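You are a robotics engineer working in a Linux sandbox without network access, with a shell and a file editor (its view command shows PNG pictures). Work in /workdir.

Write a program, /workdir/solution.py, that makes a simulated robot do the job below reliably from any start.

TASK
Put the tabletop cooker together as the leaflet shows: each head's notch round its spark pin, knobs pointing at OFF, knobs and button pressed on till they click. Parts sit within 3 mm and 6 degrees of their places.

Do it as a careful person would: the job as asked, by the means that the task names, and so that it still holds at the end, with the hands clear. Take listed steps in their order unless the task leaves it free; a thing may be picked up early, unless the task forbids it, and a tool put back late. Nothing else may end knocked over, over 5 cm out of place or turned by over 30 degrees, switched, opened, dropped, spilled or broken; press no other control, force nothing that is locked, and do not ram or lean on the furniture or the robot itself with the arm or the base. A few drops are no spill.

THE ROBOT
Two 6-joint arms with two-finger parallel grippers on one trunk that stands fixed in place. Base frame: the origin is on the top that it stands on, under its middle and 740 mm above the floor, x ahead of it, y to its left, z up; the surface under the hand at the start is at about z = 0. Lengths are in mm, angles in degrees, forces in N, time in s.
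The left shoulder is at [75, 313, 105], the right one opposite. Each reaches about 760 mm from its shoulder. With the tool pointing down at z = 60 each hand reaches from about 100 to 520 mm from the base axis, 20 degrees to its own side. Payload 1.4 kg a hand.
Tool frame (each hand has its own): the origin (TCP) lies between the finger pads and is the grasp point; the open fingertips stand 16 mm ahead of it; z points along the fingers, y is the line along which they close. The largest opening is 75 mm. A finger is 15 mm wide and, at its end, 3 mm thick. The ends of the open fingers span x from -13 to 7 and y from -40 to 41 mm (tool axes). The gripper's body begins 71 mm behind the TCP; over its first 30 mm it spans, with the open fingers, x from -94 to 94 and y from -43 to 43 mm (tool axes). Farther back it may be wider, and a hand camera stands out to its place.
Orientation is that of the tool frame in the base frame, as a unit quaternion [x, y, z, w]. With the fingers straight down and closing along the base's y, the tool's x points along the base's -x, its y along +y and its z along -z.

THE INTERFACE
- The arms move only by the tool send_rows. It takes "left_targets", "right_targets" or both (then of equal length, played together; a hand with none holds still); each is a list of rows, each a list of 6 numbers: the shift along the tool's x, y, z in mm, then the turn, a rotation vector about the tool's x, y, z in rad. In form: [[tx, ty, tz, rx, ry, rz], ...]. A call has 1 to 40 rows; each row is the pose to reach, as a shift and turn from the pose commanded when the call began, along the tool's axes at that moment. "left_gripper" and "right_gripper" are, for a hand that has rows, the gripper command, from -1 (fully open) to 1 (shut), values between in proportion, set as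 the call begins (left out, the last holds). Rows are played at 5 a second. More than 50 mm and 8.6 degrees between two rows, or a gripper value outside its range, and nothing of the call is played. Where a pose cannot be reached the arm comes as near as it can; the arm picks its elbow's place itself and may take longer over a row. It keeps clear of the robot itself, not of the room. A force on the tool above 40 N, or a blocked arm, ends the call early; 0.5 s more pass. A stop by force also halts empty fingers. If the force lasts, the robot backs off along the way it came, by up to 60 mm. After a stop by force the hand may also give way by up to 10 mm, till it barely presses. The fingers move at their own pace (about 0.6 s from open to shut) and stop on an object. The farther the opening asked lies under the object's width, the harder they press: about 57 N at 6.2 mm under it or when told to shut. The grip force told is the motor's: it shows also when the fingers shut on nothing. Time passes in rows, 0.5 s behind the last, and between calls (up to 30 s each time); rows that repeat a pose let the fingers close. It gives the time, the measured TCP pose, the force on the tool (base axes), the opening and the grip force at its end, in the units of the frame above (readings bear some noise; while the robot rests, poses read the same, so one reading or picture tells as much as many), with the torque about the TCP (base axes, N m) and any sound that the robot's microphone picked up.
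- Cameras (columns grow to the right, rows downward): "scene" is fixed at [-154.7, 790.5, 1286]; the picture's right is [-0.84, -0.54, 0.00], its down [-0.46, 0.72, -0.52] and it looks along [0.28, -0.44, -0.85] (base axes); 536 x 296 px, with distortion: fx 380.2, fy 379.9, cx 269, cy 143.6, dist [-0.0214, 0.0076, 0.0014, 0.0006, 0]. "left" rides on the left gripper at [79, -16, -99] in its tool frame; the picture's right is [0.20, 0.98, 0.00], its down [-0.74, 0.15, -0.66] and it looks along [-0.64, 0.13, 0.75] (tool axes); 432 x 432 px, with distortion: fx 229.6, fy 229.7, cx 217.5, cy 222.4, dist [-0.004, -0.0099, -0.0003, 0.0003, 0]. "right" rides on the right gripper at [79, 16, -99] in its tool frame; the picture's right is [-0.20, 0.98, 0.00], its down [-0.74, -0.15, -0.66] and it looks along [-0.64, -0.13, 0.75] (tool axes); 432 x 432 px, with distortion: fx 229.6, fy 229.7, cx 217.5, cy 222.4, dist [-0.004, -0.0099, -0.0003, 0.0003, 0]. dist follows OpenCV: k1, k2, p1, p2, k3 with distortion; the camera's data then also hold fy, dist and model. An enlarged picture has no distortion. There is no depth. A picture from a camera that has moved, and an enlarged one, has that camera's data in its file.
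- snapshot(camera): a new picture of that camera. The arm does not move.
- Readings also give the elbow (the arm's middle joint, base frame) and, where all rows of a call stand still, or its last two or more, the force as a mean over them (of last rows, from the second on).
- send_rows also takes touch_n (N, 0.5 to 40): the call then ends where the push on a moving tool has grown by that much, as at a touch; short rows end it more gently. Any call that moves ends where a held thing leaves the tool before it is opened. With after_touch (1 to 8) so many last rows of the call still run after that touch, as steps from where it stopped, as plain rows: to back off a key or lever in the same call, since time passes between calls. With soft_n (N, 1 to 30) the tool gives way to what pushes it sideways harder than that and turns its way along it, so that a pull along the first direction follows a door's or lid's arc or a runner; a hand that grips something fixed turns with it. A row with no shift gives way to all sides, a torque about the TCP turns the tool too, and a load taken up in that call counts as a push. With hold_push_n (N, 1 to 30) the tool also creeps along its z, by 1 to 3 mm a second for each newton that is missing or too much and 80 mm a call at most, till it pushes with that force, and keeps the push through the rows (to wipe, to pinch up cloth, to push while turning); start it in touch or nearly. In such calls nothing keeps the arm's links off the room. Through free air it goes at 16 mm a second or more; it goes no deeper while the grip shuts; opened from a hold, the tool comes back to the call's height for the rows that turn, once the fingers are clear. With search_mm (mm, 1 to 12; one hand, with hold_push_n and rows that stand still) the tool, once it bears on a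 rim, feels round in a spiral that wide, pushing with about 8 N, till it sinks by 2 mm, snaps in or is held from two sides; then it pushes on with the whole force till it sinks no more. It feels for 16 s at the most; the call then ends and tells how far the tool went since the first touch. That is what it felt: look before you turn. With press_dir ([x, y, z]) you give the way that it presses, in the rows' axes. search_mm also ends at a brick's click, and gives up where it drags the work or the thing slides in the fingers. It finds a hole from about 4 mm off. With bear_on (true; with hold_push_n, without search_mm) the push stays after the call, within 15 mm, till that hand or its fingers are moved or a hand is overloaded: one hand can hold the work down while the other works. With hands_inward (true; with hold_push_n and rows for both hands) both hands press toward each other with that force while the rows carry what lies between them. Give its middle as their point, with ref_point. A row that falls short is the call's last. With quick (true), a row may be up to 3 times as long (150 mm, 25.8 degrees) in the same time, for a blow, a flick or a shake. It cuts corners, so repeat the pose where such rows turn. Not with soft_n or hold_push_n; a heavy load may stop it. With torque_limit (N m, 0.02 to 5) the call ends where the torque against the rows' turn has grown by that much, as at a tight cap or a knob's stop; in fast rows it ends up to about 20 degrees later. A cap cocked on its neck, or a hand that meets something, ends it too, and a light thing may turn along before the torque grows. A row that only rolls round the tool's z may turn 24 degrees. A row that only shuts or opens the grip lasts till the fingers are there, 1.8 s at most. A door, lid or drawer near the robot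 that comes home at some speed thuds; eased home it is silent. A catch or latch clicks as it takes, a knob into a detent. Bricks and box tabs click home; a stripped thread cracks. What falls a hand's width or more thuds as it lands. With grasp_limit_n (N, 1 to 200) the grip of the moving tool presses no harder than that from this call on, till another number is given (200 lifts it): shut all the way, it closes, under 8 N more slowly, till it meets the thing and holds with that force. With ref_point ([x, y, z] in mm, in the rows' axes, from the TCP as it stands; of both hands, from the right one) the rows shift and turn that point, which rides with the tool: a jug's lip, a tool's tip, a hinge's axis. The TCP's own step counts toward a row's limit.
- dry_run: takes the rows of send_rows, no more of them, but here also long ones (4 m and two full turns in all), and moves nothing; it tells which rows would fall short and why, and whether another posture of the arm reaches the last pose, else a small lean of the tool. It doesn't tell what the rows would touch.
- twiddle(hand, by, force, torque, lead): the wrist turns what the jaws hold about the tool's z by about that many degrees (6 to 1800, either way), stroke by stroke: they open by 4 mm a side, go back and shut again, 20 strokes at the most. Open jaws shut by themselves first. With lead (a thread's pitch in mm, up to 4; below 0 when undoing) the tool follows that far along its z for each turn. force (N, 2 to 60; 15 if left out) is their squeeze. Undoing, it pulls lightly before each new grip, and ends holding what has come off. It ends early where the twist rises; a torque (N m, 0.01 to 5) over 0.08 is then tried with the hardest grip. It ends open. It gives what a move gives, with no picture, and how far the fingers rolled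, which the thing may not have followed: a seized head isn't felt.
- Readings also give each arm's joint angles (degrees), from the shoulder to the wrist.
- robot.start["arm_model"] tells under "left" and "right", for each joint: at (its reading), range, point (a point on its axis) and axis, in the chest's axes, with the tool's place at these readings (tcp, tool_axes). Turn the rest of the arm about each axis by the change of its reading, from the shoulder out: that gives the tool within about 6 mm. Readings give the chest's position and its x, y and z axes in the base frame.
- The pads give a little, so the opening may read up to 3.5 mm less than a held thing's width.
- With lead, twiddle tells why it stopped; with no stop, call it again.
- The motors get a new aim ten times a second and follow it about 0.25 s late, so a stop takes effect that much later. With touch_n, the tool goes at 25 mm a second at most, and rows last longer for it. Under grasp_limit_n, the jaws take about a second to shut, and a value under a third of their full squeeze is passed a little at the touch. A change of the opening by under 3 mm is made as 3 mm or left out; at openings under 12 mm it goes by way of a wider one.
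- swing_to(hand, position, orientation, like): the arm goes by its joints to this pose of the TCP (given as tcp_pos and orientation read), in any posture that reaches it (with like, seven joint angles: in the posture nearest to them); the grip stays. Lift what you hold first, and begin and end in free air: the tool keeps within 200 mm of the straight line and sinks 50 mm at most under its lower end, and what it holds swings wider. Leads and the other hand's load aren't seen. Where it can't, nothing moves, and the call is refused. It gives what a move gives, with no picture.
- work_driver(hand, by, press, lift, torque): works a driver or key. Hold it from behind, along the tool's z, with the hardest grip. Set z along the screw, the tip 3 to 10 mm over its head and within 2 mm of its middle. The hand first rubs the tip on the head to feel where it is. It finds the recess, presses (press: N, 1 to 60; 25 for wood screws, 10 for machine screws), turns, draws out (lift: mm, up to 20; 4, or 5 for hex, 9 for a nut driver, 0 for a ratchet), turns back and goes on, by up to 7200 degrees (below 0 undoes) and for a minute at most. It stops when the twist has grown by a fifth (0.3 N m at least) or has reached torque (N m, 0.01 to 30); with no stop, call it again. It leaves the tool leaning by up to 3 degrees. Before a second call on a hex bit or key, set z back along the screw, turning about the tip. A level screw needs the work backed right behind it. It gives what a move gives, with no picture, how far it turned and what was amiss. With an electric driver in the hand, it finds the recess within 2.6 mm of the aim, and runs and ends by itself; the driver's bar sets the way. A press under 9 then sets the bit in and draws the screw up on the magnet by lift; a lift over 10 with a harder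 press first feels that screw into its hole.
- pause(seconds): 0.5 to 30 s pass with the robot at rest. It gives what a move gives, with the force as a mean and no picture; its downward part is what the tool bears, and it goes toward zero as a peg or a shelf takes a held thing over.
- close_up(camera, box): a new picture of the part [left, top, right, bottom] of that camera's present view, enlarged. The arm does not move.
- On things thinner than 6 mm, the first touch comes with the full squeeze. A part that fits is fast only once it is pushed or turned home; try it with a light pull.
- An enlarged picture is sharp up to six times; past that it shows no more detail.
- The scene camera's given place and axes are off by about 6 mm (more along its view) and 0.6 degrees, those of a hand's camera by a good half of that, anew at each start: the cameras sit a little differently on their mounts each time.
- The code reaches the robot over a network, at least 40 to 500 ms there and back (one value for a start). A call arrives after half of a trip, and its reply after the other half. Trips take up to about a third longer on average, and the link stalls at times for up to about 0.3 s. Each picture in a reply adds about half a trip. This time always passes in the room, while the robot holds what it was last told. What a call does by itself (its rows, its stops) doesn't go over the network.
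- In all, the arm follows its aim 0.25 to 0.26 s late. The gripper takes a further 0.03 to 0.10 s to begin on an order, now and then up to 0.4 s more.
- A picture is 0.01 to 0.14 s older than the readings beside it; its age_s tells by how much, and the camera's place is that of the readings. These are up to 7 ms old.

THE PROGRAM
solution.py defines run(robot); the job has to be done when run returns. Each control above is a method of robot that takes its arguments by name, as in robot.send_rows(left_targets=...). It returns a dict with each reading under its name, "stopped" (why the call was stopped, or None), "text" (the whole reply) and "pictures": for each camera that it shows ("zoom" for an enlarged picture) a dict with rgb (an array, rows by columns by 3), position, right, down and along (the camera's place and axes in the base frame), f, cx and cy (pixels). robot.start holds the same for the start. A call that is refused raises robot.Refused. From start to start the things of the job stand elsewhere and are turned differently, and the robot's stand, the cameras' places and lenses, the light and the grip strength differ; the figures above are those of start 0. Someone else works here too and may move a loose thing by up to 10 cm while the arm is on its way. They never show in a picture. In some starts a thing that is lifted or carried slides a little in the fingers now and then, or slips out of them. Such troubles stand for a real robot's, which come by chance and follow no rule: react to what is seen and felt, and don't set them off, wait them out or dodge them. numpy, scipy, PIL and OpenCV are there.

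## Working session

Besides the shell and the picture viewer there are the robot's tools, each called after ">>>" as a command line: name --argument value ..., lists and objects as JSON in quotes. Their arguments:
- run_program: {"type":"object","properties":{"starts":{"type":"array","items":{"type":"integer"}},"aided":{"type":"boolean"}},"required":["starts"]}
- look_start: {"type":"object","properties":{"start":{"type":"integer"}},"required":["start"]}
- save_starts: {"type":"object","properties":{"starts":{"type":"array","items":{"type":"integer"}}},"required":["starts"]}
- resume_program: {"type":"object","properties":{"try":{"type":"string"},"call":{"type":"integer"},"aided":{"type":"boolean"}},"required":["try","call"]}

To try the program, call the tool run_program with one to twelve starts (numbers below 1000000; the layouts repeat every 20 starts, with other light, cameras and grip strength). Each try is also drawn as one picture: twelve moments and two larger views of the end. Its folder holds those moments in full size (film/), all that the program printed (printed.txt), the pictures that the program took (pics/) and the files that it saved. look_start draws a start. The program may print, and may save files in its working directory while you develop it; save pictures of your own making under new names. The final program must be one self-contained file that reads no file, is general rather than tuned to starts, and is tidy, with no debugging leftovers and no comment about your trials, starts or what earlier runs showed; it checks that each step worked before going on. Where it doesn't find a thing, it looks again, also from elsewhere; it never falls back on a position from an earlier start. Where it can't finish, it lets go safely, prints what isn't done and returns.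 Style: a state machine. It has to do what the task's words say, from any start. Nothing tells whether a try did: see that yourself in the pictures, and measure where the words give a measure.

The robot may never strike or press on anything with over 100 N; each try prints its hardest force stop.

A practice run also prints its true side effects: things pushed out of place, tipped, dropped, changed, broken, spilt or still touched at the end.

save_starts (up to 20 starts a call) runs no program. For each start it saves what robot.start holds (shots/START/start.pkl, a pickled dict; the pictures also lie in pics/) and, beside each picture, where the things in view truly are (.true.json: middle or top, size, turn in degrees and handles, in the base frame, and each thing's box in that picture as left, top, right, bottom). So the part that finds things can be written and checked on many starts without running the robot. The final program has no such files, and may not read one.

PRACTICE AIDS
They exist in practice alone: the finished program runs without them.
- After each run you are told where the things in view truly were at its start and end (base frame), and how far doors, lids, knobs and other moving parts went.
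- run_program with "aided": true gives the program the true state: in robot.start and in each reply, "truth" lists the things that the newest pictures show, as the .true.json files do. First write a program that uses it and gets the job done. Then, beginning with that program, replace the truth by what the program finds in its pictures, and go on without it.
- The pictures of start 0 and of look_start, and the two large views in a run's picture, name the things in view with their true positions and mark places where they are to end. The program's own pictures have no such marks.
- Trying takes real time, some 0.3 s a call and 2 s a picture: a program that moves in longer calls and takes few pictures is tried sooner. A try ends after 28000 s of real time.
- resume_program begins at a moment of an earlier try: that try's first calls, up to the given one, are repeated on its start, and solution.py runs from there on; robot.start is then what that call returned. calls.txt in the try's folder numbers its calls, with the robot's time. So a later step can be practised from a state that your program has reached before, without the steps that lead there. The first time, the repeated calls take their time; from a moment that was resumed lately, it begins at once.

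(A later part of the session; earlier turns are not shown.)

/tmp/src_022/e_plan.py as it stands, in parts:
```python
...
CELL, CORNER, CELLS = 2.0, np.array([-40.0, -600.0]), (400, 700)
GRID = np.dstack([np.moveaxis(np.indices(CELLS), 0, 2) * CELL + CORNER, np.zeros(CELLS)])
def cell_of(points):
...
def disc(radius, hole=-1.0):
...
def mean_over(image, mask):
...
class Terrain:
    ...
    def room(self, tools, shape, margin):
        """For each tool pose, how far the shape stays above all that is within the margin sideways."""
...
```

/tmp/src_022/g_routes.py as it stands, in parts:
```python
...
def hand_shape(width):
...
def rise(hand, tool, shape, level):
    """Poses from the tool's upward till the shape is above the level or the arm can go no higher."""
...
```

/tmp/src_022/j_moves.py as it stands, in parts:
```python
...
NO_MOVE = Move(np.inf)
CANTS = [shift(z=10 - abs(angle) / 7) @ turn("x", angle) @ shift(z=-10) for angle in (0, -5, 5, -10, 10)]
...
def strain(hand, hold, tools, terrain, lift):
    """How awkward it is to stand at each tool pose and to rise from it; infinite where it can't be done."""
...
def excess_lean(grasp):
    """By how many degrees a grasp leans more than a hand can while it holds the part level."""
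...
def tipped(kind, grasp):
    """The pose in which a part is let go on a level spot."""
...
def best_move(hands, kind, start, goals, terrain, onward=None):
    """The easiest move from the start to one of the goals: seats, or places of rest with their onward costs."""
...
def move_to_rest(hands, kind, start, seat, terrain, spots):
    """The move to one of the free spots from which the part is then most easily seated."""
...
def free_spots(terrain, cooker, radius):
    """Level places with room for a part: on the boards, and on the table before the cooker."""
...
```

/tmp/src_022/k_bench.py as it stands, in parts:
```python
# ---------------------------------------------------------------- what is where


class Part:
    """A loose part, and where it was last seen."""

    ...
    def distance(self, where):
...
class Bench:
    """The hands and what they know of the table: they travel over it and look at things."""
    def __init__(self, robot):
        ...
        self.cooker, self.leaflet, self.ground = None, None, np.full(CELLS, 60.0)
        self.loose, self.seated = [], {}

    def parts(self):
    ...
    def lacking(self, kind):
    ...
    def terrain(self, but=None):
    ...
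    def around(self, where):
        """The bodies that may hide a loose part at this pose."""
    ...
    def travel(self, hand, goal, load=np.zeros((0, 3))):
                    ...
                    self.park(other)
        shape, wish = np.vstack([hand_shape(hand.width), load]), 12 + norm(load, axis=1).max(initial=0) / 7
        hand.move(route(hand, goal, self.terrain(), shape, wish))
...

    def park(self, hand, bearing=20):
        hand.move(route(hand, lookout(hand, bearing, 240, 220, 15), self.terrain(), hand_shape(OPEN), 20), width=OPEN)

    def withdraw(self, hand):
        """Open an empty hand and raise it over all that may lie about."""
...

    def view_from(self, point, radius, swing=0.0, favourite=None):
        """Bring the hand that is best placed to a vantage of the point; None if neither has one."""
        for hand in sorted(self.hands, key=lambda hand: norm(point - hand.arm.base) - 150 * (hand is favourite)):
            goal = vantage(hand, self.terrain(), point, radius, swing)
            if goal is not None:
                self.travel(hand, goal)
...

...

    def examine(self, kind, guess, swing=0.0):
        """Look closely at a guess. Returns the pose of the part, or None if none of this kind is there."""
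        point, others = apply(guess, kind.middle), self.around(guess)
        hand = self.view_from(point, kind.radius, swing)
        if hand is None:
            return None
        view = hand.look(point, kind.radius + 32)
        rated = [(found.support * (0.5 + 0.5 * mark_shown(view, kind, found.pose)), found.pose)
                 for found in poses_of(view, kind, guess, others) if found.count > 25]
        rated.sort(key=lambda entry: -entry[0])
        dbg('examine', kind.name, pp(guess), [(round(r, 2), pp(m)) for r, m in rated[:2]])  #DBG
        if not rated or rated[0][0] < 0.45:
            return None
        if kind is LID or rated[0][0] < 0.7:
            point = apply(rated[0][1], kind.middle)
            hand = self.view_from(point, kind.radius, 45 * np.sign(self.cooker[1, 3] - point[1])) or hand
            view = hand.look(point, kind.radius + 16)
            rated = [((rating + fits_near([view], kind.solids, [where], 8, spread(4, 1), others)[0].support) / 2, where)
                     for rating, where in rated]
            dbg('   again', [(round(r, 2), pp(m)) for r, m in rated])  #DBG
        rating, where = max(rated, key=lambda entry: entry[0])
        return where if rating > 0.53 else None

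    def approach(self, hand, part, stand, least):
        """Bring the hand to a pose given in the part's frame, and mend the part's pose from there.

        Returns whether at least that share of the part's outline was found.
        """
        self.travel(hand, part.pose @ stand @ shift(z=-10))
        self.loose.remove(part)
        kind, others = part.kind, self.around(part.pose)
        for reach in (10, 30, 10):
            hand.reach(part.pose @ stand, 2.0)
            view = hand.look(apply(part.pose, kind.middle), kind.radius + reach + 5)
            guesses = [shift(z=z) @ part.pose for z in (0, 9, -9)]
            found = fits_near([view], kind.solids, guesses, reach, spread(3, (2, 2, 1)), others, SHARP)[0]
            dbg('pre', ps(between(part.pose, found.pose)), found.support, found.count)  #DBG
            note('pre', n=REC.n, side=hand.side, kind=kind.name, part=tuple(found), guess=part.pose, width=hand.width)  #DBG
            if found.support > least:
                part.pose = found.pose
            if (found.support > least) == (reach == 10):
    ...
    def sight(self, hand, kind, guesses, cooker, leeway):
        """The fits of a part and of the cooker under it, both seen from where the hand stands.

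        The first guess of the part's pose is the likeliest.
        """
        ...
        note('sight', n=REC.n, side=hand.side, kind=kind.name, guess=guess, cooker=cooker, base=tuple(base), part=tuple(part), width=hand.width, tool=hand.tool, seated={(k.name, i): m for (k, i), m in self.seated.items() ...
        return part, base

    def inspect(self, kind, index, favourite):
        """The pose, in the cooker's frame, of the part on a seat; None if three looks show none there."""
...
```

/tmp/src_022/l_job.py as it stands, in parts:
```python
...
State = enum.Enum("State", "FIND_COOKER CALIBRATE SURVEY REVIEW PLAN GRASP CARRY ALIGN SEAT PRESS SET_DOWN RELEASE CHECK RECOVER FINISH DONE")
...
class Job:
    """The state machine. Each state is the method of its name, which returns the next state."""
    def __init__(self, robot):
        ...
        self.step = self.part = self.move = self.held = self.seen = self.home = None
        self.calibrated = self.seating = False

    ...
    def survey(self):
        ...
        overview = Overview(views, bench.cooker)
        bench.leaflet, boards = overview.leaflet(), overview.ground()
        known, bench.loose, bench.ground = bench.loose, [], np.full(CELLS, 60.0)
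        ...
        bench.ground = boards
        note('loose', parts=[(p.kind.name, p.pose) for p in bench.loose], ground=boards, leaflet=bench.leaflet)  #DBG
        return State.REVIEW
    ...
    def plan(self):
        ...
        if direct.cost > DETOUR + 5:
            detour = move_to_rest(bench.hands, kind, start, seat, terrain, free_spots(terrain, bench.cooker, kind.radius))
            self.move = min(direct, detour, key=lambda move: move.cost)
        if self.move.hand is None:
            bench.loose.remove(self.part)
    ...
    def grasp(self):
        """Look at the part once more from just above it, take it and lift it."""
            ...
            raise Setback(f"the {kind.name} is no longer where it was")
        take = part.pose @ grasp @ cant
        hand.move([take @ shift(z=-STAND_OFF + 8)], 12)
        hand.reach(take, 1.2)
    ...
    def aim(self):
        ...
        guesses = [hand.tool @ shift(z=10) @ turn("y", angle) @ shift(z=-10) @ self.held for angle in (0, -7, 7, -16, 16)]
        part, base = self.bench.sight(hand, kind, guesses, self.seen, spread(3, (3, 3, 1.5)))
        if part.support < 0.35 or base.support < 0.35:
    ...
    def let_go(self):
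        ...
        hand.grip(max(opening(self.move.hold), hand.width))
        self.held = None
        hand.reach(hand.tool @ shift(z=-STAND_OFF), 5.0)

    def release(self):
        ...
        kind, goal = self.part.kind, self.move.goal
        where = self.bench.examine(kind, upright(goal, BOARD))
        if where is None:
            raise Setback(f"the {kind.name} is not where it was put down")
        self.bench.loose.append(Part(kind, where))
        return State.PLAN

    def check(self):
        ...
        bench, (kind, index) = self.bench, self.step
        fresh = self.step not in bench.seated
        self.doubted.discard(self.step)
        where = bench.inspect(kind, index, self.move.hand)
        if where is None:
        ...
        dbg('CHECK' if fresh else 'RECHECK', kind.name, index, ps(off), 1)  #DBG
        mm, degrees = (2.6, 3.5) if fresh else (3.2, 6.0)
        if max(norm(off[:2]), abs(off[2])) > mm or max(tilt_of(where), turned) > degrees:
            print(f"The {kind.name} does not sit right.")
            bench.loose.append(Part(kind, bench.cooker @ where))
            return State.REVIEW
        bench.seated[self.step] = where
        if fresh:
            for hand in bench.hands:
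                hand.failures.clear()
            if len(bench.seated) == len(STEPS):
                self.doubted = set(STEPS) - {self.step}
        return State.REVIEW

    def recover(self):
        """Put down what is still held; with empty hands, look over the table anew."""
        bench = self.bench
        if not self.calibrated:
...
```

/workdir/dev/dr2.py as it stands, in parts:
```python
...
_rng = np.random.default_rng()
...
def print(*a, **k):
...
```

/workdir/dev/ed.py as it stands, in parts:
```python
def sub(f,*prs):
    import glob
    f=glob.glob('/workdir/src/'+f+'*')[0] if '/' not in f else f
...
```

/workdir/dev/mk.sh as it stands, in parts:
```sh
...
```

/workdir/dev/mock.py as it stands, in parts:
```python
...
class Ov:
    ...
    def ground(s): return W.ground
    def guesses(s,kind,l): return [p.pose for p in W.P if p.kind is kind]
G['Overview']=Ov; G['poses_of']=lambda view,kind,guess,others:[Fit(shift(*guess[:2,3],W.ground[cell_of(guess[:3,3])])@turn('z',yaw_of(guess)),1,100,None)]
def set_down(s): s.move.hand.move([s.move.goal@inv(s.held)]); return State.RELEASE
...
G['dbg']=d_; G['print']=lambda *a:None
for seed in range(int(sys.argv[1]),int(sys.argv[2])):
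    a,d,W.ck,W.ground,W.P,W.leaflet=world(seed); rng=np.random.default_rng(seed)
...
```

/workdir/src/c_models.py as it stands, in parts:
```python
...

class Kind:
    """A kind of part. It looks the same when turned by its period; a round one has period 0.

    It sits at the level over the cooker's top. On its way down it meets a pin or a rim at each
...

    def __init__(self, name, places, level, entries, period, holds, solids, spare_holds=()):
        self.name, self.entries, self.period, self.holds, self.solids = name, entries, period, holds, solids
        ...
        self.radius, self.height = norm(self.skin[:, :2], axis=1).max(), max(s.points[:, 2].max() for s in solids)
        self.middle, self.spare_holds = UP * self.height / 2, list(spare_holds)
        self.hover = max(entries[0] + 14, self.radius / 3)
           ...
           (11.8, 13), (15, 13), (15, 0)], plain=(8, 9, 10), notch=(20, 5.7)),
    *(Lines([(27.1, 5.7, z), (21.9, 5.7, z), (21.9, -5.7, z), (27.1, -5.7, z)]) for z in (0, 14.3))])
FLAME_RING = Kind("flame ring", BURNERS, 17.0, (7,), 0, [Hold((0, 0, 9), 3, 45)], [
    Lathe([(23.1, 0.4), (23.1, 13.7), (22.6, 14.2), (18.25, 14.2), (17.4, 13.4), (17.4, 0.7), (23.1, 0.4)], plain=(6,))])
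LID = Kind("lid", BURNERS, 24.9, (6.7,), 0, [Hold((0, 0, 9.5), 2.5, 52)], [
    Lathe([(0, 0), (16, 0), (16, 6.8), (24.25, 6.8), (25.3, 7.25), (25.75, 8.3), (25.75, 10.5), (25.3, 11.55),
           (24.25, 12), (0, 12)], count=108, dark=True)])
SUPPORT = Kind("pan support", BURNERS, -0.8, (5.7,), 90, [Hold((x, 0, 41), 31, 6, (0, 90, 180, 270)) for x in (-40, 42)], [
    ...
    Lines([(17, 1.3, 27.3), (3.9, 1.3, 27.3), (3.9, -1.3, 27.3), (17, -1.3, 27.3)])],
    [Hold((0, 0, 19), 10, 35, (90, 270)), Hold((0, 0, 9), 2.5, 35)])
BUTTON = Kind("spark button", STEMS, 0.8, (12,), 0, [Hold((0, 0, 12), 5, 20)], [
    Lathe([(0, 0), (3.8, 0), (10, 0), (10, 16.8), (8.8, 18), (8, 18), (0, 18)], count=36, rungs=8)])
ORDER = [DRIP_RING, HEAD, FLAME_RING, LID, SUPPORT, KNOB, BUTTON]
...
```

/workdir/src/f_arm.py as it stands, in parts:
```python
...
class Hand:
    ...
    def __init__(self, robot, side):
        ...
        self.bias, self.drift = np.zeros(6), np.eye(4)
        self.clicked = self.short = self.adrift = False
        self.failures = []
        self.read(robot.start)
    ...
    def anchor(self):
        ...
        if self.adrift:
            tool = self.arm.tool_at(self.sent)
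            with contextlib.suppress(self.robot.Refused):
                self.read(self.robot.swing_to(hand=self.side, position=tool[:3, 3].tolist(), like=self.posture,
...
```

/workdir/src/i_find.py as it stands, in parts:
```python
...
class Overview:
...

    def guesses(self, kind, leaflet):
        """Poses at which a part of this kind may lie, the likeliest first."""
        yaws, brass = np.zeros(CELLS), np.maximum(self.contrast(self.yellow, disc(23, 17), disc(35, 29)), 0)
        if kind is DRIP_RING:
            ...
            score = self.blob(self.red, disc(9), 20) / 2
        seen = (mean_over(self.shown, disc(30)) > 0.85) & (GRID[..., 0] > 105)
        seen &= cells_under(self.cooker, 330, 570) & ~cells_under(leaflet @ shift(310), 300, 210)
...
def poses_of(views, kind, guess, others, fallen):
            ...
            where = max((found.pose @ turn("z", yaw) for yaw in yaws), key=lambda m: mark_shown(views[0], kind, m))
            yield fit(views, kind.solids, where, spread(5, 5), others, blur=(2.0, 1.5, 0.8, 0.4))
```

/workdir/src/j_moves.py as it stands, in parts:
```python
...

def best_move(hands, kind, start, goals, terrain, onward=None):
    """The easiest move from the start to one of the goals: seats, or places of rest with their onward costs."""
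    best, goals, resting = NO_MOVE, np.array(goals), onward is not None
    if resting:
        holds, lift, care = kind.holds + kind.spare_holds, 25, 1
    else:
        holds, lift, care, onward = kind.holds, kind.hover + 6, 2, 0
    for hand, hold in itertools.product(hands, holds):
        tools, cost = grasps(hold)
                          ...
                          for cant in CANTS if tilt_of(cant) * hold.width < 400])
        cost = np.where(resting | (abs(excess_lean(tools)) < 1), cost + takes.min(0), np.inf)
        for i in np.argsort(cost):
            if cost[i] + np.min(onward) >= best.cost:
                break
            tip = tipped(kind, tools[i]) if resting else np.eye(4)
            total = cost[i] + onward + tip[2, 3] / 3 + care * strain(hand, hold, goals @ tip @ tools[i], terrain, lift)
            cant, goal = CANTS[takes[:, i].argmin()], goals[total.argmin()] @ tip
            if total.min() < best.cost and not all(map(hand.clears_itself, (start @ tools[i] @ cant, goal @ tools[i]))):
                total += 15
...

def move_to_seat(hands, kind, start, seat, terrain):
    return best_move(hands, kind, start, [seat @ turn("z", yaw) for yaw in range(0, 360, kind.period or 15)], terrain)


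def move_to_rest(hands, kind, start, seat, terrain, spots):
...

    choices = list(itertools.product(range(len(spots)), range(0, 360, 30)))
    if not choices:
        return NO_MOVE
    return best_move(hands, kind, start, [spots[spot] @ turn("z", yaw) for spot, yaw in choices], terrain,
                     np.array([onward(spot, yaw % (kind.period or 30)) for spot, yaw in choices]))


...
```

```bash
cd /workdir/dev; cat > e2.py <<'EOF'
from ed import sub
sub('f_', """            tool = self.arm.tool_at(self.sent)
            with contextlib""", """            aim = self.joints + self.lead
            tool = self.arm.tool_at(aim)
            with contextlib""",
"""                self.adrift = False
            dbg""", """                self.sent, self.adrift = aim, False
            dbg""")

sub('i_', """    def guesses(self, kind, leaflet):
        \"\"\"Poses at which a part of this kind may lie, the likeliest first.\"\"\"
""", """    def guesses(self, kind, leaflet, fall=None):
        \"\"\"Poses at which a part of this kind may lie, the likeliest first. fall: where one may have fallen.\"\"\"
""",
"""        seen = (mean_over(self.shown, disc(30)) > 0.85)""", """        if fall is not None:
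            score = np.maximum(score, 0) + 0.2 * np.exp(-(norm(GRID[..., :2] - fall[:2, 3], axis=2) / 70) ** 2)
        seen = (mean_over(self.shown, disc(30)) > 0.85)""",
"""            yield fit(views, kind.solids, where, spread(5, 5), others, blur=(2.0, 1.5, 0.8, 0.4))

""", """            found = fit(views, kind.solids, where, spread(5, 5), others, blur=(2.0, 1.5, 0.8, 0.4))
            if found.count > 25:
                yield found.pose


def likeness(view, kind, where, others):
    \"\"\"How well the view bears out that a part lies at about this pose, from 0 to 1.\"\"\"
    found = fits_near([view], kind.solids, [where], 8, spread(4, 1), others)[0]
    return found.support * (1 + mark_shown(view, kind, found.pose)) / 2

""")

sub('j_', '''def best_move(hands, kind, start, goals, terrain, onward=None):
    """The easiest move from the start to one of the goals: seats, or places of rest with their onward costs."""
    best, goals, resting = NO_MOVE, np.array(goals), onward is not None
    if resting:
        holds, lift, care = kind.holds + kind.spare_holds, 25, 1
    else:
        holds, lift, care, onward = kind.holds, kind.hover + 6, 2, 0
''', '''def best_move(hands, holds, start, terrain, endings, lift=25, care=1):
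    """The easiest move from the start. For a grasp, endings gives the goals to choose from and what each costs."""
    best = NO_MOVE
''',
'''        cost = np.where(resting | (abs(excess_lean(tools)) < 1), cost + takes.min(0), np.inf)
        for i in np.argsort(cost):
            if cost[i] + np.min(onward) >= best.cost:
                break
            tip = tipped(kind, tools[i]) if resting else np.eye(4)
            total = cost[i] + onward + tip[2, 3] / 3 + care * strain(hand, hold, goals @ tip @ tools[i], terrain, lift)
            cant, goal = CANTS[takes[:, i].argmin()], goals[total.argmin()] @ tip
''', '''        cost = cost + takes.min(0)
        for i in np.argsort(cost)[:np.isfinite(cost).sum()]:
            goals, onward = endings(tools[i])
            if cost[i] + np.min(onward, initial=np.inf) >= best.cost:
                continue
            total = cost[i] + onward + care * strain(hand, hold, goals @ tools[i], terrain, lift)
            cant, goal = CANTS[takes[:, i].argmin()], goals[total.argmin()]
''',
'''def move_to_seat(hands, kind, start, seat, terrain):
    return best_move(hands, kind, start, [seat @ turn("z", yaw) for yaw in range(0, 360, kind.period or 15)], terrain)
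''', '''def all_ways(places, pitch):
    return np.reshape([place @ turn("z", yaw) for place in places for yaw in range(0, 360, pitch)], (-1, 4, 4))


def move_to_seat(hands, kind, start, seat, terrain):
    goals = all_ways([seat], kind.period or 15)
    return best_move(hands, kind.holds, start, terrain,
                     lambda grasp: (goals, 0 if abs(excess_lean(grasp)) < 1 else np.inf), kind.hover + 6, 2)
''',
'''    choices = list(itertools.product(range(len(spots)), range(0, 360, 30)))
    if not choices:
        return NO_MOVE
    return best_move(hands, kind, start, [spots[spot] @ turn("z", yaw) for spot, yaw in choices], terrain,
                     np.array([onward(spot, yaw % (kind.period or 30)) for spot, yaw in choices]))
''', '''    def endings(grasp):
        tip = tipped(kind, grasp)
        return goals @ tip, costs + tip[2, 3] / 3

    goals = all_ways(spots, 30)
    costs = np.array([onward(spot, yaw % (kind.period or 30)) for spot in range(len(spots)) for yaw in range(0, 360, 30)])
    return best_move(hands, kind.holds + kind.spare_holds, start, terrain, endings)


def move_to_right(hands, kind, start, terrain, spots):
    """The move that tips an overturned part back: till it falls upright, else onto its side, else not yet.

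    It is planned in a level frame under the part's waist, whose x points the way that the part has gone over.
    """
    level, width, rights, stays = kind.waist
    tilt, waist, low = tilt_of(start), apply(start, UP * level), apply(start, kind.skin)[:, 2].min()
    frame = shift(*waist[:2], low) @ turn("z", np.degrees(np.arctan2(start[1, 2], start[0, 2])))
    part, height, places = inv(frame) @ start, waist[2] - low, all_ways(spots, 20)
    hold = Hold((0, 0, height), max(1.0, height - 8), width, range(0, 360, 15) if tilt > 168 else (-8, 0, 8))
    back = places @ shift(z=25) @ pointing(0, -40)
    again = np.minimum(20, np.min([strain(hand, hold, back, terrain, 20) for hand in hands], axis=0))
    choices = {rights - 24: 0, rights - 12: 4, rights: 10, stays: 25 + again, tilt: 60 + again}

    def endings(grasp):
        tips = [grounded(kind, pose(rot_of(grasp[:3, 1] * np.radians(to - tilt))) @ part) @ inv(part) for to in choices]
        return (np.concatenate([places @ tip for tip in tips]),
                np.concatenate([np.zeros(len(places)) + cost for cost in choices.values()]))

    move = best_move(hands, [hold], frame, terrain, endings)
    return move._replace(grasp=inv(part) @ move.grasp, goal=move.goal @ part) if move.hand else move
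''')

sub('c_', '''

class Kind:''', '''
# Where an overturned part is held: the level and the width there. Let go on its edge, it falls upright from
# a tilt of up to rights degrees, and stays on its side up to stays.
Waist = collections.namedtuple("Waist", "level width rights stays")


class Kind:''',
"period, holds, solids, spare_holds=()):", "period, holds, solids, waist=None, spare_holds=()):",
"        self.middle, self.spare_holds = UP * self.height / 2, list(spare_holds)", "        self.middle, self.waist, self.spare_holds = UP * self.height / 2, waist, list(spare_holds)",
"for z in (0, 14.3))])", "for z in (0, 14.3))],\n    Waist(7, 56, 58, 94))",
"(23.1, 0.4)], plain=(6,))])", "(23.1, 0.4)], plain=(6,))],\n    Waist(7, 45, 62, 98))",
"count=108, dark=True)])", "count=108, dark=True)], Waist(9.4, 52, 84, 88))",
"    [Hold((0, 0, 19), 10, 35", "    Waist(7, 35, 50, 88), [Hold((0, 0, 19), 10, 35",
"count=36, rungs=8)])", "count=36, rungs=8)],\n    Waist(9, 20, 38, 115))")

s=open('/workdir/src/k_bench.py').read()
a=s.index("    def examine("); b=s.index("    def approach(")
s=s[:a]+'''    def examine(self, kind, guess, swing=0.0):
        """Look closely at a guess, in doubt from two sides. Returns how surely such a part lies there, and its pose."""
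        others, fallen = self.around(guess), kind in self.falls
        views, poses, rating, where = [], [], 0.0, guess
        for swing, lean in ((swing, 0), (45 * np.sign(self.cooker[1, 3] - guess[1, 3]), 25)):
            point = apply(where, kind.middle)
            hand = self.view_from(point, kind.radius, swing, lean)
            if hand is None:
                break
            views.append(hand.look(point, kind.radius + 32))
            poses += poses_of(views, kind, guess, others, fallen and len(views) > 1)
            ratings = [np.mean([likeness(view, kind, m, others) for view in views]) - tilt_of(m) / 6000 for m in poses]
            dbg('examine', kind.name, pp(guess), len(views), sorted([(round(r, 2), pp(m)) for r, m in zip(ratings, poses)])[:-4:-1])  #DBG
            rating = max(ratings, default=0.0)
            if rating > DOUBTFUL:
                where = poses[np.argmax(ratings)]
            if not fallen and (rating < DOUBTFUL or (rating > 0.7 and kind is not LID)):
                break
        return rating, where

    def take_stock(self, overview, swing):
        """Go through the overview's guesses till all parts are accounted for. Those that may have fallen come last."""
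        known, self.loose, self.ground, doubtful = self.loose, [], np.full(CELLS, 60.0), []
        guesses = [(rank + 3 * (guess[2, 3] > BOARD + 20) + 20 * (kind in self.falls), kind, guess) for kind in ORDER
                   for rank, guess in enumerate(overview.guesses(kind, self.leaflet, self.falls.get(kind)))]
        for _, kind, guess in sorted(guesses, key=lambda entry: entry[0]):
            apart = 12 if kind in self.falls else 70
            if self.lacking(kind) and all(part.distance(guess) > min(part.kind.radius, apart) for part in self.loose):
                same = [part.pose for part in known if part.kind is kind and part.distance(guess) < 12]
                rating, where = (1.0, same[0]) if same else self.examine(kind, guess, swing)
                if rating > (0.62 if kind in self.falls else 0.53):
                    self.enter(kind, where)
                elif rating > DOUBTFUL and kind in self.falls:
                    doubtful.append((rating, kind, where))
        for _, kind, where in sorted(doubtful, key=lambda entry: -entry[0]):
            self.enter(kind, where)
        self.ground = overview.ground()

    def enter(self, kind, where):
        if self.lacking(kind) and not any(part.kind is kind and part.distance(where) < 10 for part in self.parts()):
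            self.loose.append(Part(kind, where))

'''+s[b:]
a=s.index("    def inspect(")
s=s[:a]+'''    def inspections(self, kind, index, favourite):
        """The pose, in the cooker's frame, of the part on a seat, from each of three looks that shows it there."""
        seat, suspect = self.cooker @ kind.seats[index], kind in self.falls and (kind, index) not in self.seated
        guesses = [seat @ turn("z", yaw) for yaw in ((0, -7, 7) if kind.period == 360 else (0,))]
        for swing in (0, 30, -30):
            self.seated[kind, index] = kind.seats[index]
            try:
                hand = self.view_from(apply(seat, kind.middle), kind.radius, swing, favourite=favourite)
            finally:
                del self.seated[kind, index]
            if hand:
                part, base, mark = self.sight(hand, kind, guesses, self.cooker, spread(4, 3))
                if part.support > 0.45 and base.support > 0.35 and (mark > 0.5 or not suspect):
                    yield inv(base.pose) @ part.pose


'''
open('/workdir/src/k_bench.py','w').write(s)
sub('k_', "what is where\n\n", "what is where\n\nDOUBTFUL = 0.42\n\n",
"        self.loose, self.seated = [], {}\n", "        self.loose, self.seated, self.falls = [], {}, {}\n",
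"        shape, wish = np.vstack", "        hand.anchor()\n        shape, wish = np.vstack",
"    def park(self, hand, bearing=20):\n", "    def park(self, hand, bearing=20):\n        hand.anchor()\n",
"radius, swing=0.0, favourite=None):", "radius, swing, lean=0.0, favourite=None):",
"point, radius, swing)\n            if goal", "point, radius, swing, lean)\n            if goal",
'''both seen from where the hand stands.

''', '''both seen from where the hand stands, and the part's mark.

''',
"        return part, base\n", "        return part, base, mark_shown(near, kind, part.pose)\n")

s=open('/workdir/src/l_job.py').read()
a=s.index("        bench.leaflet, boards ="); b=s.index("        note('loose'")
s=s[:a]+'''        bench.leaflet = overview.leaflet()
        bench.take_stock(overview, 3 * aside)
'''+s[b:]
a=s.index("        where = bench.inspect("); b=s.index("        bench.seated[self.step] = where")
s=s[:a]+'''        mm, degrees = (2.6, 3.5) if fresh else (3.2, 6.0)
        for seen in bench.inspections(kind, index, self.move.hand):
            looks.append(between(kind.seats[index], seen))
            off = np.median(looks, axis=0)
            where = nudge(kind.seats[index], off)
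            turned = abs(yaw_of(where)) if kind.period else 0.0
            dbg('CHECK' if fresh else 'RECHECK', kind.name, index, ps(off), len(looks))  #DBG
            if max(norm(off[:2]), abs(off[2])) < mm and max(tilt_of(where), turned) < degrees:
                break
        else:
            if not looks:
                raise Setback(f"the {kind.name} is not seen on its seat")
            print(f"The {kind.name} does not sit right.")
            bench.loose.append(Part(kind, bench.cooker @ where))
            return State.REVIEW
'''+s[b:]
open('/workdir/src/l_job.py','w').write(s)
sub('l_', "ground=boards", "ground=bench.ground",
"        fresh = self.step not in bench.seated\n", "        fresh, looks = self.step not in bench.seated, []\n",
"        part, base = self.bench.sight(", "        part, base, _ = self.bench.sight(",
"        self.calibrated = self.seating = False", "        self.calibrated = self.seating = self.handled = False",
"        take = part.pose @ grasp @ cant\n", "        take, self.handled = part.pose @ grasp @ cant, True\n",
"        bench.seated[self.step] = where\n", "        bench.seated[self.step], self.handled = where, False\n",
"""        where = self.bench.examine(kind, upright(goal, BOARD))
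        if where is None:
""", """        rating, where = self.bench.examine(kind, upright(goal, BOARD))
        if rating < 0.53:
""",
"""        self.bench.loose.append(Part(kind, where))
        return State.PLAN""", """        self.bench.loose.append(Part(kind, where))
        self.handled = False
        return State.PLAN""",
"""        self.held = None
        for hand in bench.hands:
            bench.withdraw(hand)""", """        if self.handled:
            bench.falls[self.part.kind] = self.move.hand.tool
        self.held, self.handled = None, False
        for hand in bench.hands:
            bench.withdraw(hand)""",
"""            detour = move_to_rest(bench.hands, kind, start, seat, terrain, free_spots(terrain, bench.cooker, kind.radius))
            self.move = min(direct, detour, key=lambda move: move.cost)
""", """            spots = free_spots(terrain, bench.cooker, kind.radius)
            self.move = min(direct, move_to_rest(bench.hands, kind, start, seat, terrain, spots), key=lambda move: move.cost)
            if self.move.hand is None and kind.waist and tilt_of(start) > 45:
                self.move = move_to_right(bench.hands, kind, start, terrain, spots)
""")
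EOF
python3 e2.py && ./mk.sh && cat rl.py lab.py
```

```text
from lab import *
KN={k.name:k for k in ORDER}
TN={'drip ring':DRIP_RING,'burner head':HEAD,'flame ring':FLAME_RING,'burner lid':LID,'pan support':SUPPORT,'cooker knob':KNOB,'spark button':BUTTON}
class Run:
    def __init__(s,r):
        L=log(r); s.C=[l for l in L if l[0]!='note']; s.N=[l[1:] for l in L if l[0]=='note']; s.start=s.C[0][2]; s.Refused=KeyError
        s.bench=Bench(s); s.H={h.side:h for h in s.bench.hands}
        for c in s.notes('calib'):
            s.ck=s.bench.cooker=c['ck']
            for n,h in s.H.items(): h.bias,h.drift,h.mount=c['H'][n]
    def notes(s,tag): return [k for t,k in s.N if t==tag]
    def view(s,n):
        side=s.C[n][1]['camera']; h=s.H[side]
        h.width=[c[2][side+'_gripper_width'] for c in s.C[:n] if side+'_gripper_width' in c[2]][-1]
        return h.view_of(list(s.C[n][2]['pictures'].values())[0])
    def before(s,n,count): return [s.view(i) for i in [i for i in range(1,n+1) if s.C[i][0] in('snapshot','close_up')][-count:]]
def show(R,k,sc=.9):
    z,w=R.before(k['n'],2); kind=KN[k['kind']]
    oth=[(KN[a].solids,k['base'][0]@m) for (a,i),m in k['seated'].items()]
    return [draw(z,kind.solids,k['part'][0],f"{k['n']} {k['part'][1]:.2f}",sc,oth+[(FITTINGS,k['base'][0])]),draw(w,FITTINGS,k['base'][0],f"{k['base'][1]:.2f}",sc,oth+[(kind.solids,k['part'][0])])]
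if __name__=='__main__':
    R=Run(sys.argv[1]); out(sum([show(R,min(R.notes('sight'),key=lambda k:abs(k['n']-int(n)))) for n in sys.argv[2:]],[]),4)
import pickle,sys,glob,time,os
sys.path.insert(0,'/workdir/dev')
from mont import mont
from lay import truth
exec(compile(''.join(open(f).read() for f in sorted(glob.glob('/workdir/src/*.py'))),'/workdir/solution.py','exec'))
np.set_printoptions(precision=2,suppress=True,linewidth=200)
def dbg(*a): print(*[round(float(x), 2) if isinstance(x, (float, np.floating)) else x for x in a])
def note(*a,**k): pass
def pp(m): return f'({m[0,3]:.1f} {m[1,3]:.1f} {m[2,3]:.1f} y{yaw_of(m):.1f} t{tilt_of(m):.1f})'
def ps(s): return np.r_[s[:3], np.degrees(s[3:])]
def rundir(run): return sorted(glob.glob(f'/workdir/runs/{run}' if '_' in str(run) else f'/workdir/runs/*_start{run}'))[-1]
def log(run):
    L=[]
    with open(rundir(run)+'/log.pkl','rb') as f:
        while 1:
            try: L.append(pickle.load(f))
            except (EOFError,pickle.UnpicklingError): return L
def calls(run): return [l for l in log(run) if l[0]!='note']
def pics(run): return [(i,k['camera'],list(r['pictures'].values())[0]) for i,(n,k,r) in enumerate(calls(run)) if n in('snapshot','close_up')]
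def img(rgb,txt='',sc=1,gam=.75):
    im=cv2.resize((255*(rgb[...,::-1]/255.)**gam).astype('u1'),None,fx=sc,fy=sc,interpolation=cv2.INTER_CUBIC if sc>=1 else cv2.INTER_AREA); cv2.putText(im,str(txt),(3,14),0,.5,(0,255,255)); return im
def draw(view,solids,where,txt='',sc=1,others=(),im=None,gam=.75):
    if im is None: im=img(view.rgb,txt,sc,gam)
    o=Outline(view,solids,where,others)
    for (u,v),d in zip((o.uv+.5)*sc-.5,o.dark): cv2.circle(im,(int(u*16),int(v*16)),12,(0,255,0) if d else (0,0,255),-1,cv2.LINE_AA,4)
    return im
def out(ims,cols=4,sc=1): mont(ims,'/workdir/dev/m.png',cols,sc)
```

```bash
cd /workdir/dev; python3 - <<'EOF'
s=open('mock.py').read()
s=s.replace("def guesses(s,kind,l)","def guesses(s,kind,l,f)")
s=s.replace("G['poses_of']=lambda view,kind,guess,others:[Fit(shift(*guess[:2,3],W.ground[cell_of(guess[:3,3])])@turn('z',yaw_of(guess)),1,100,None)]","G['poses_of']=lambda view,kind,guess,others,f:[shift(*guess[:2,3],W.ground[cell_of(guess[:3,3])])@turn('z',yaw_of(guess))]")
s=s.replace("for seed in range(int(sys.argv[1]),int(sys.argv[2])):","for seed in range(int(sys.argv[1]),int(sys.argv[2])) if __name__=='__main__' else []:")
open('mock.py','w').write(s)
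EOF
cat > mr.py <<'EOF'
from mock import *
def lean(t): return np.degrees(np.arctan2(-t[2,0],-t[2,2]))
for seed in range(int(sys.argv[1]),int(sys.argv[2])):
    a,d,ck,ground,P,leaflet=world(seed); rng=np.random.default_rng(seed)
    for kind,tilt in ((HEAD,180),(FLAME_RING,180),(LID,180),(KNOB,126),(KNOB,84),(BUTTON,180),(BUTTON,90)):
        b=Bench(Bot(d)); b.cooker,b.ground,b.leaflet=ck,ground,leaflet
        b.loose=[p for p in P if ORDER.index(p.kind)>=ORDER.index(kind)]; b.seated={(k,i):k.seats[i] for k,i in STEPS if ORDER.index(k)<ORDER.index(kind)}
        ps_=[p for p in P if p.kind is kind]; p=ps_[rng.integers(len(ps_))]; T=b.terrain(but=p); spots=free_spots(T,ck,kind.radius)
        at=p.pose if rng.random()<.6 else ck@shift(rng.uniform(-100,-45),rng.choice([-125,-40,40,125]))
        start=at@grounded(kind,turn('z',rng.uniform(0,360))@turn('y',tilt)@turn('z',90*(tilt==126))); seat=ck@kind.seats[0]; t=time.time(); line=f'{seed} {kind.name[:6]} {pp(start)}'
        for n in range(5):
            m=move_to_seat(b.hands,kind,start,seat,T); how='seat'
            if m.hand is None: m=move_to_rest(b.hands,kind,start,seat,T,spots); how='rest'
            if m.hand is None: m=move_to_right(b.hands,kind,start,T,spots); how='right'
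            if m.hand is None: line+=' NONE'; break
            line+=f' | {how} {m.cost:.0f} {lean(start@m.grasp):.0f}>{lean(m.goal@m.grasp):.0f} t{tilt_of(m.goal):.0f}'
            if tilt_of(m.goal)<kind.waist.rights+1.5: break
            start=m.goal
        print(line,'%.0fs'%(time.time()-t),flush=True)
EOF
./py mr.py 0 4 & ./py mock.py 0 6 > /tmp/mock.txt; wait; cat /tmp/mock.txt
```

```text
Traceback (most recent call last):
  File "/workdir/dev/mr.py", line 13, in <module>
    if m.hand is None: m=move_to_rest(b.hands,kind,start,seat,T,spots); how='rest'
                         ~~~~~~~~~~~~^^^^^^^^^^^^^^^^^^^^^^^^^^^^^^^^^
  File "/workdir/solution.py", line 1180, in move_to_rest
    costs = np.array([onward(spot, yaw % (kind.period or 30)) for spot in range(len(spots)) for yaw in range(0, 360, 30)])
                      ~~~~~~^^^^^^^^^^^^^^^^^^^^^^^^^^^^^^^^^
  File "/workdir/solution.py", line 1172, in onward
    cost = move_to_seat(hands, kind, spots[spot] @ turn("z", yaw), seat, terrain).cost
           ~~~~~~~~~~~~^^^^^^^^^^^^^^^^^^^^^^^^^^^^^^^^^^^^^^^^^^^^^^^^^^^^^^^^^^
  File "/workdir/solution.py", line 1164, in move_to_seat
    return best_move(hands, kind.holds, start, terrain,
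  File "/workdir/solution.py", line 1147, in best_move
    if cost[i] + np.min(onward, initial=np.inf) >= best.cost:
                 ~~~~~~^^^^^^^^^^^^^^^^^^^^^^^^
OverflowError: cannot convert float infinity to integer
Traceback (most recent call last):
  File "/workdir/dev/mock.py", line 57, in <module>
    W.job=Job(Bot(d)); W.job.run()
                       ~~~~~~~~~^^
  File "/workdir/solution.py", line 1455, in run
    state = getattr(self, state.name.lower())()
  File "/workdir/solution.py", line 1547, in plan
    self.move = direct = move_to_seat(bench.hands, kind, start, seat, terrain)
                         ~~~~~~~~~~~~^^^^^^^^^^^^^^^^^^^^^^^^^^^^^^^^^^^^^^^^^
  File "/workdir/solution.py", line 1164, in move_to_seat
    return best_move(hands, kind.holds, start, terrain,
  File "/workdir/solution.py", line 1147, in best_move
    if cost[i] + np.min(onward, initial=np.inf) >= best.cost:
                 ~~~~~~^^^^^^^^^^^^^^^^^^^^^^^^
OverflowError: cannot convert float infinity to integer
```

```bash
cd /workdir/dev; python3 - <<'EOF'
from ed import sub
sub('j_',"(goals, 0 if abs","(goals, 0.0 if abs")
EOF
./py mr.py 0 4 & ./py mock.py 0 6 > /tmp/mock.txt; wait; cat /tmp/mock.txt
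```

```text
0 burner (397.1 -204.6 30.5 y90.0 t180.0) | right 53 -35>51 t94 | right 8 0>48 t47 70s
0 flame  (370.5 -325.6 24.2 y0.0 t180.0) | right 45 -35>47 t98 | right 13 5>41 t62 10s
0 lid (272.7 206.1 68.0 y90.0 t180.0) | right 38 -45>51 t84 8s
0 knob (225.4 212.2 77.7 y41.7 t126.0) | right 31 5>43 t88 | rest 26 -43>35 t10 10s
0 knob (246.0 -35.4 73.4 y-46.3 t84.0) | seat 25 -54>30 t0 0s
0 spark  (269.5 396.7 28.0 y180.0 t180.0) | right 37 -20>45 t115 | right 29 0>0 t115 | right 20 -40>49 t27 17s
0 spark  (278.5 397.0 20.0 y-178.3 t90.0) | rest 28 35>-22 t33 3s
1 burner (232.9 31.0 76.5 y0.0 t180.0) | right 50 -35>51 t94 | right 8 0>48 t46 83s
1 flame  (335.5 188.4 24.2 y90.0 t180.0) | right 47 -35>47 t98 | right 7 0>48 t50 6s
1 lid (207.9 215.5 12.0 y-45.0 t180.0) NONE 2s
1 knob (259.9 -143.7 77.7 y-151.3 t126.0) | right 23 -30>46 t51 6s
1 knob (540.3 248.2 17.4 y-19.0 t84.0) | right 19 10>44 t50 5s
1 spark  (324.0 266.5 28.0 y180.0 t180.0) | right 40 -25>40 t115 | right 31 0>0 t115 | right 23 -35>42 t39 15s
1 spark  (331.8 271.0 20.0 y-149.9 t90.0) | rest 31 40>-22 t28 2s
2 burner (393.4 -171.8 30.5 y-135.0 t180.0) | right 56 -35>51 t94 | rest 40 -31>35 t30 71s
2 flame  (310.8 300.7 24.2 y0.0 t180.0) | right 52 -40>42 t98 | rest 30 -53>35 t10 7s
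2 lid (213.2 -125.7 22.0 y63.4 t180.0) | right 33 -45>51 t84 9s
2 knob (547.6 -184.1 21.7 y-166.0 t126.0) | right 35 -30>46 t51 5s
2 knob (523.4 339.2 27.4 y-93.5 t84.0) | rest 28 -34>35 t15 4s
2 spark  (258.9 125.9 74.0 y0.0 t180.0) | right 40 -25>40 t115 | rest 49 -50>35 t30 10s
2 spark  (272.8 38.0 66.0 y69.4 t90.0) | rest 36 -25>35 t30 3s
3 burner (402.6 -226.9 30.5 y-90.0 t180.0) | right 55 -35>51 t94 | right 8 0>48 t46 71s
3 flame  (316.0 273.7 24.2 y90.0 t180.0) | right 49 -35>47 t98 | rest 38 38>-22 t38 7s
3 lid (247.6 262.8 22.0 y90.0 t180.0) | right 39 -40>56 t84 6s
3 knob (255.6 -3.1 77.7 y-82.0 t126.0) | rest 47 -61>35 t30 4s
3 knob (471.0 285.2 27.4 y-31.9 t84.0) | right 7 0>46 t39 5s
3 spark  (285.3 161.9 74.0 y0.0 t180.0) | right 44 -25>40 t115 | right 66 0>0 t115 | right 23 -35>42 t39 17s
3 spark  (245.6 -4.7 66.0 y2.5 t90.0) NONE 3s
0 (17, 17) ok 13 max ('burner head', np.float64(6.6)) slack 2.0 [] 10s
1 (15, 19) ok 15 max ('knob', np.float64(12.0)) slack 2.1 [] 20s
2 (16, 5) ok 14 max ('knob', np.float64(10.9)) slack 2.1 [] 13s
3 (16, 16) ok 14 max ('knob', np.float64(10.5)) slack 2.0 [] 14s
4 (14, 18) ok 15 max ('knob', np.float64(12.2)) slack 2.1 [] 20s
5 (0, 16) ok 14 max ('knob', np.float64(15.4)) slack 2.0 [] 15s
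```

```bash
cd /workdir/dev; python3 - <<'EOF'
from ed import sub
sub('j_',"""        for i in np.argsort(cost)[:np.isfinite(cost).sum()]:
""","""        for i in np.argsort(cost):
            if cost[i] >= best.cost:
                break
""",
"""        tip = tipped(kind, grasp)
        return goals @ tip, costs + tip[2, 3] / 3

    goals = all_ways(spots, 30)
    costs = np.array([onward(spot, yaw % (kind.period or 30)) for spot in range(len(spots)) for yaw in range(0, 360, 30)])
""","""        tip = tipped(kind, grasp)
        costs = [onward(spot, yaw % (kind.period or 30)) for spot in range(len(spots)) for yaw in range(0, 360, 30)]
        return goals @ tip, np.array(costs) + tip[2, 3] / 3

    goals = all_ways(spots, 30)
""",
"stays: 25 + again, tilt: 60 + again}","stays: again + (25 if tilt > stays + 10 else 60), tilt: again + 60}")
sub('l_',"""            self.move = min(direct, move_to_rest(bench.hands, kind, start, seat, terrain, spots), key=lambda move: move.cost)
            if self.move.hand is None and kind.waist and tilt_of(start) > 45:
                self.move = move_to_right(bench.hands, kind, start, terrain, spots)
""","""            moves = [direct, move_to_rest(bench.hands, kind, start, seat, terrain, spots)]
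            if kind.waist and tilt_of(start) > 60:
                moves.append(move_to_right(bench.hands, kind, start, terrain, spots))
            self.move = min(moves, key=lambda move: move.cost)
""")
sub('j_',"""    choices = {rights - 24: 0, rights - 12: 4, rights: 10, stays: again + (25 if tilt > stays + 10 else 60), tilt: again + 60}
""","""    choices = {rights - 36: 12, rights - 24: 14, rights - 12: 18, rights: 24,
               stays: again + (40 if tilt > stays + 10 else 75), tilt: again + 75}
""")
EOF
cat > dr3.py <<'EOF'


import builtins
_carry = Job.carry; _dropped = set(); _rng = np.random.default_rng()
_TN = {'lid': 'burner lid', 'knob': 'cooker knob'}
def print(*a, **k):
    if 'file' in k: builtins.print(*a, **k)
def carry(self):
    kind, hand, bench = self.part.kind, self.move.hand, self.bench
    if self.step in _dropped: return _carry(self)
    _dropped.add(self.step)
    if self.step == STEPS[0]:
        far = hand.tool_at(hand.sent - hand.lead); hand.move(rise(hand, hand.tool, np.zeros((1, 3)), 150))
        b = hand.arm.bearing(hand.tool[:3, 3])
        rows = [between(np.eye(4), inv(hand.arm.tool_at(hand.sent)) @ shift(z=40 * i) @ hand.arm.tool_at(hand.sent)).tolist() for i in range(1, 7)]
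        r = hand.read(self.robot.send_rows(**{hand.side + '_targets': rows})); dbg('FORCED', sound())
        hand.sent, hand.adrift = hand.joints + hand.lead, True
        hand.move([shift(z=-30) @ hand.tool]); dbg('gap', (hand.sent - hand.joints).round(1))
    if not kind.waist or _rng.random() > 0.6: return _carry(self)
    up = rise(hand, hand.tool, np.zeros((1, 3)), 130)
    for _ in range(30):
        j = hand.joints_for(up[-1]); tip = pointing(j[0], _rng.uniform(70, 90)) @ turn('z', _rng.choice([-1, 1]) * _rng.uniform(60, 112))
        T = pose(tip[:3, :3], up[-1][:3, 3] + [*_rng.uniform(-40, 40, 2), 0])
        if hand.slack(T) > 0 and bench.terrain().room(T, hand_shape(OPEN), 10) > 15: break
    else: return _carry(self)
    hand.move(up + [T]); dbg('DROP', kind.name, pp(hand.tool @ self.held))
    hand.move([T, T], width=min(OPEN, hand.width + 5)); hand.move([T, up[-1]]); hand.grip(0)
    raise Setback('dropped')
Job.carry = carry
_examine = Bench.examine
def examine(self, kind, guess, swing=0.0):
    rating, where = _examine(self, kind, guess, swing)
    if kind in self.falls:
        ts = [t for t in REC.last.get('truth', []) if t['name'] == _TN.get(kind.name, kind.name)]
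        t = min(ts, key=lambda t: norm(guess[:2, 3] - t['centre'][:2]), default=None)
        dbg('FOUND', kind.name, rating, pp(where @ shift(*kind.middle)), 'true', t and (t['centre'], t['tilt']))
    return rating, where
Bench.examine = examine
EOF
./py mr.py 4 6; ./mk.sh dev/dr3.py
```

```text
4 burner (376.4 -116.8 30.5 y180.0 t180.0) | right 75 -35>51 t94 | rest 34 -44>35 t15 33s
4 flame  (230.3 -157.3 24.2 y0.0 t180.0) | right 64 -35>47 t98 | rest 52 -34>35 t30 9s
4 lid (271.6 38.0 68.0 y0.0 t180.0) | right 50 -45>51 t84 8s
4 knob (298.3 113.3 77.7 y-115.0 t126.0) | rest 48 66>-22 t38 5s
4 knob (269.0 205.6 73.4 y-11.2 t84.0) | rest 42 24>-22 t38 5s
4 spark  (271.8 38.0 74.0 y0.0 t180.0) | right 59 -25>40 t115 | rest 38 -50>35 t30 12s
4 spark  (292.6 111.3 66.0 y48.0 t90.0) | rest 51 30>-22 t38 3s
5 burner (274.3 155.0 76.5 y0.0 t180.0) | right 69 -35>51 t94 | right 21 -15>45 t35 8s
5 flame  (432.2 -289.0 24.2 y0.0 t180.0) | right 65 -35>47 t98 | rest 43 38>-22 t38 6s
5 lid (190.7 234.7 12.0 y0.0 t180.0) | right 83 0>0 t180 | right 55 -45>51 t84 8s
5 knob (269.0 150.6 77.7 y-113.4 t126.0) | right 43 -30>46 t51 1s
5 knob (303.0 146.5 73.4 y141.3 t84.0) | rest 24 39>-22 t23 5s
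5 spark  (379.9 374.8 28.0 y135.0 t180.0) | right 55 -20>45 t115 | right 79 -0>-0 t115 | right 35 -45>44 t27 9s
5 spark  (371.1 376.2 20.0 y-8.8 t90.0) | right 26 -10>42 t39 2s
```

```bash
cd /workdir; tail -75 solution.py | head -20; grep -n "def move_to_right" -A24 src/j_moves.py; ls runs | tail -2
```

```text
        if self.calibrated:
            for hand in self.bench.hands:
                self.bench.park(hand, -25)
        return State.DONE


def run(robot):
    Job(robot).run()


import builtins
_carry = Job.carry; _dropped = set(); _rng = np.random.default_rng()
_TN = {'lid': 'burner lid', 'knob': 'cooker knob'}
def print(*a, **k):
    if 'file' in k: builtins.print(*a, **k)
def carry(self):
    kind, hand, bench = self.part.kind, self.move.hand, self.bench
    if self.step in _dropped: return _carry(self)
    _dropped.add(self.step)
    if self.step == STEPS[0]:
104:def move_to_right(hands, kind, start, terrain, spots):
105-    """The move that tips an overturned part back: till it falls upright, else onto its side, else not yet.
106-
107-    It is planned in a level frame under the part's waist, whose x points the way that the part has gone over.
108-    """
109-    level, width, rights, stays = kind.waist
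110-    tilt, waist, low = tilt_of(start), apply(start, UP * level), apply(start, kind.skin)[:, 2].min()
111-    frame = shift(*waist[:2], low) @ turn("z", np.degrees(np.arctan2(start[1, 2], start[0, 2])))
112-    part, height, places = inv(frame) @ start, waist[2] - low, all_ways(spots, 20)
113-    hold = Hold((0, 0, height), max(1.0, height - 8), width, range(0, 360, 15) if tilt > 168 else (-8, 0, 8))
114-    back = places @ shift(z=25) @ pointing(0, -40)
115-    again = np.minimum(20, np.min([strain(hand, hold, back, terrain, 20) for hand in hands], axis=0))
116-    choices = {rights - 36: 12, rights - 24: 14, rights - 12: 18, rights: 24,
117-               stays: again + (40 if tilt > stays + 10 else 75), tilt: again + 75}
118-
119-    def endings(grasp):
120-        tips = [grounded(kind, pose(rot_of(grasp[:3, 1] * np.radians(to - tilt))) @ part) @ inv(part) for to in choices]
121-        return (np.concatenate([places @ tip for tip in tips]),
122-                np.concatenate([np.zeros(len(places)) + cost for cost in choices.values()]))
123-
124-    move = best_move(hands, [hold], frame, terrain, endings)
125-    return move._replace(grasp=inv(part) @ move.grasp, goal=move.goal @ part) if move.hand else move
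126-
127-
128-def move_aside(move, kind, grasp, terrain, spots):
023_start6
023_start9
```

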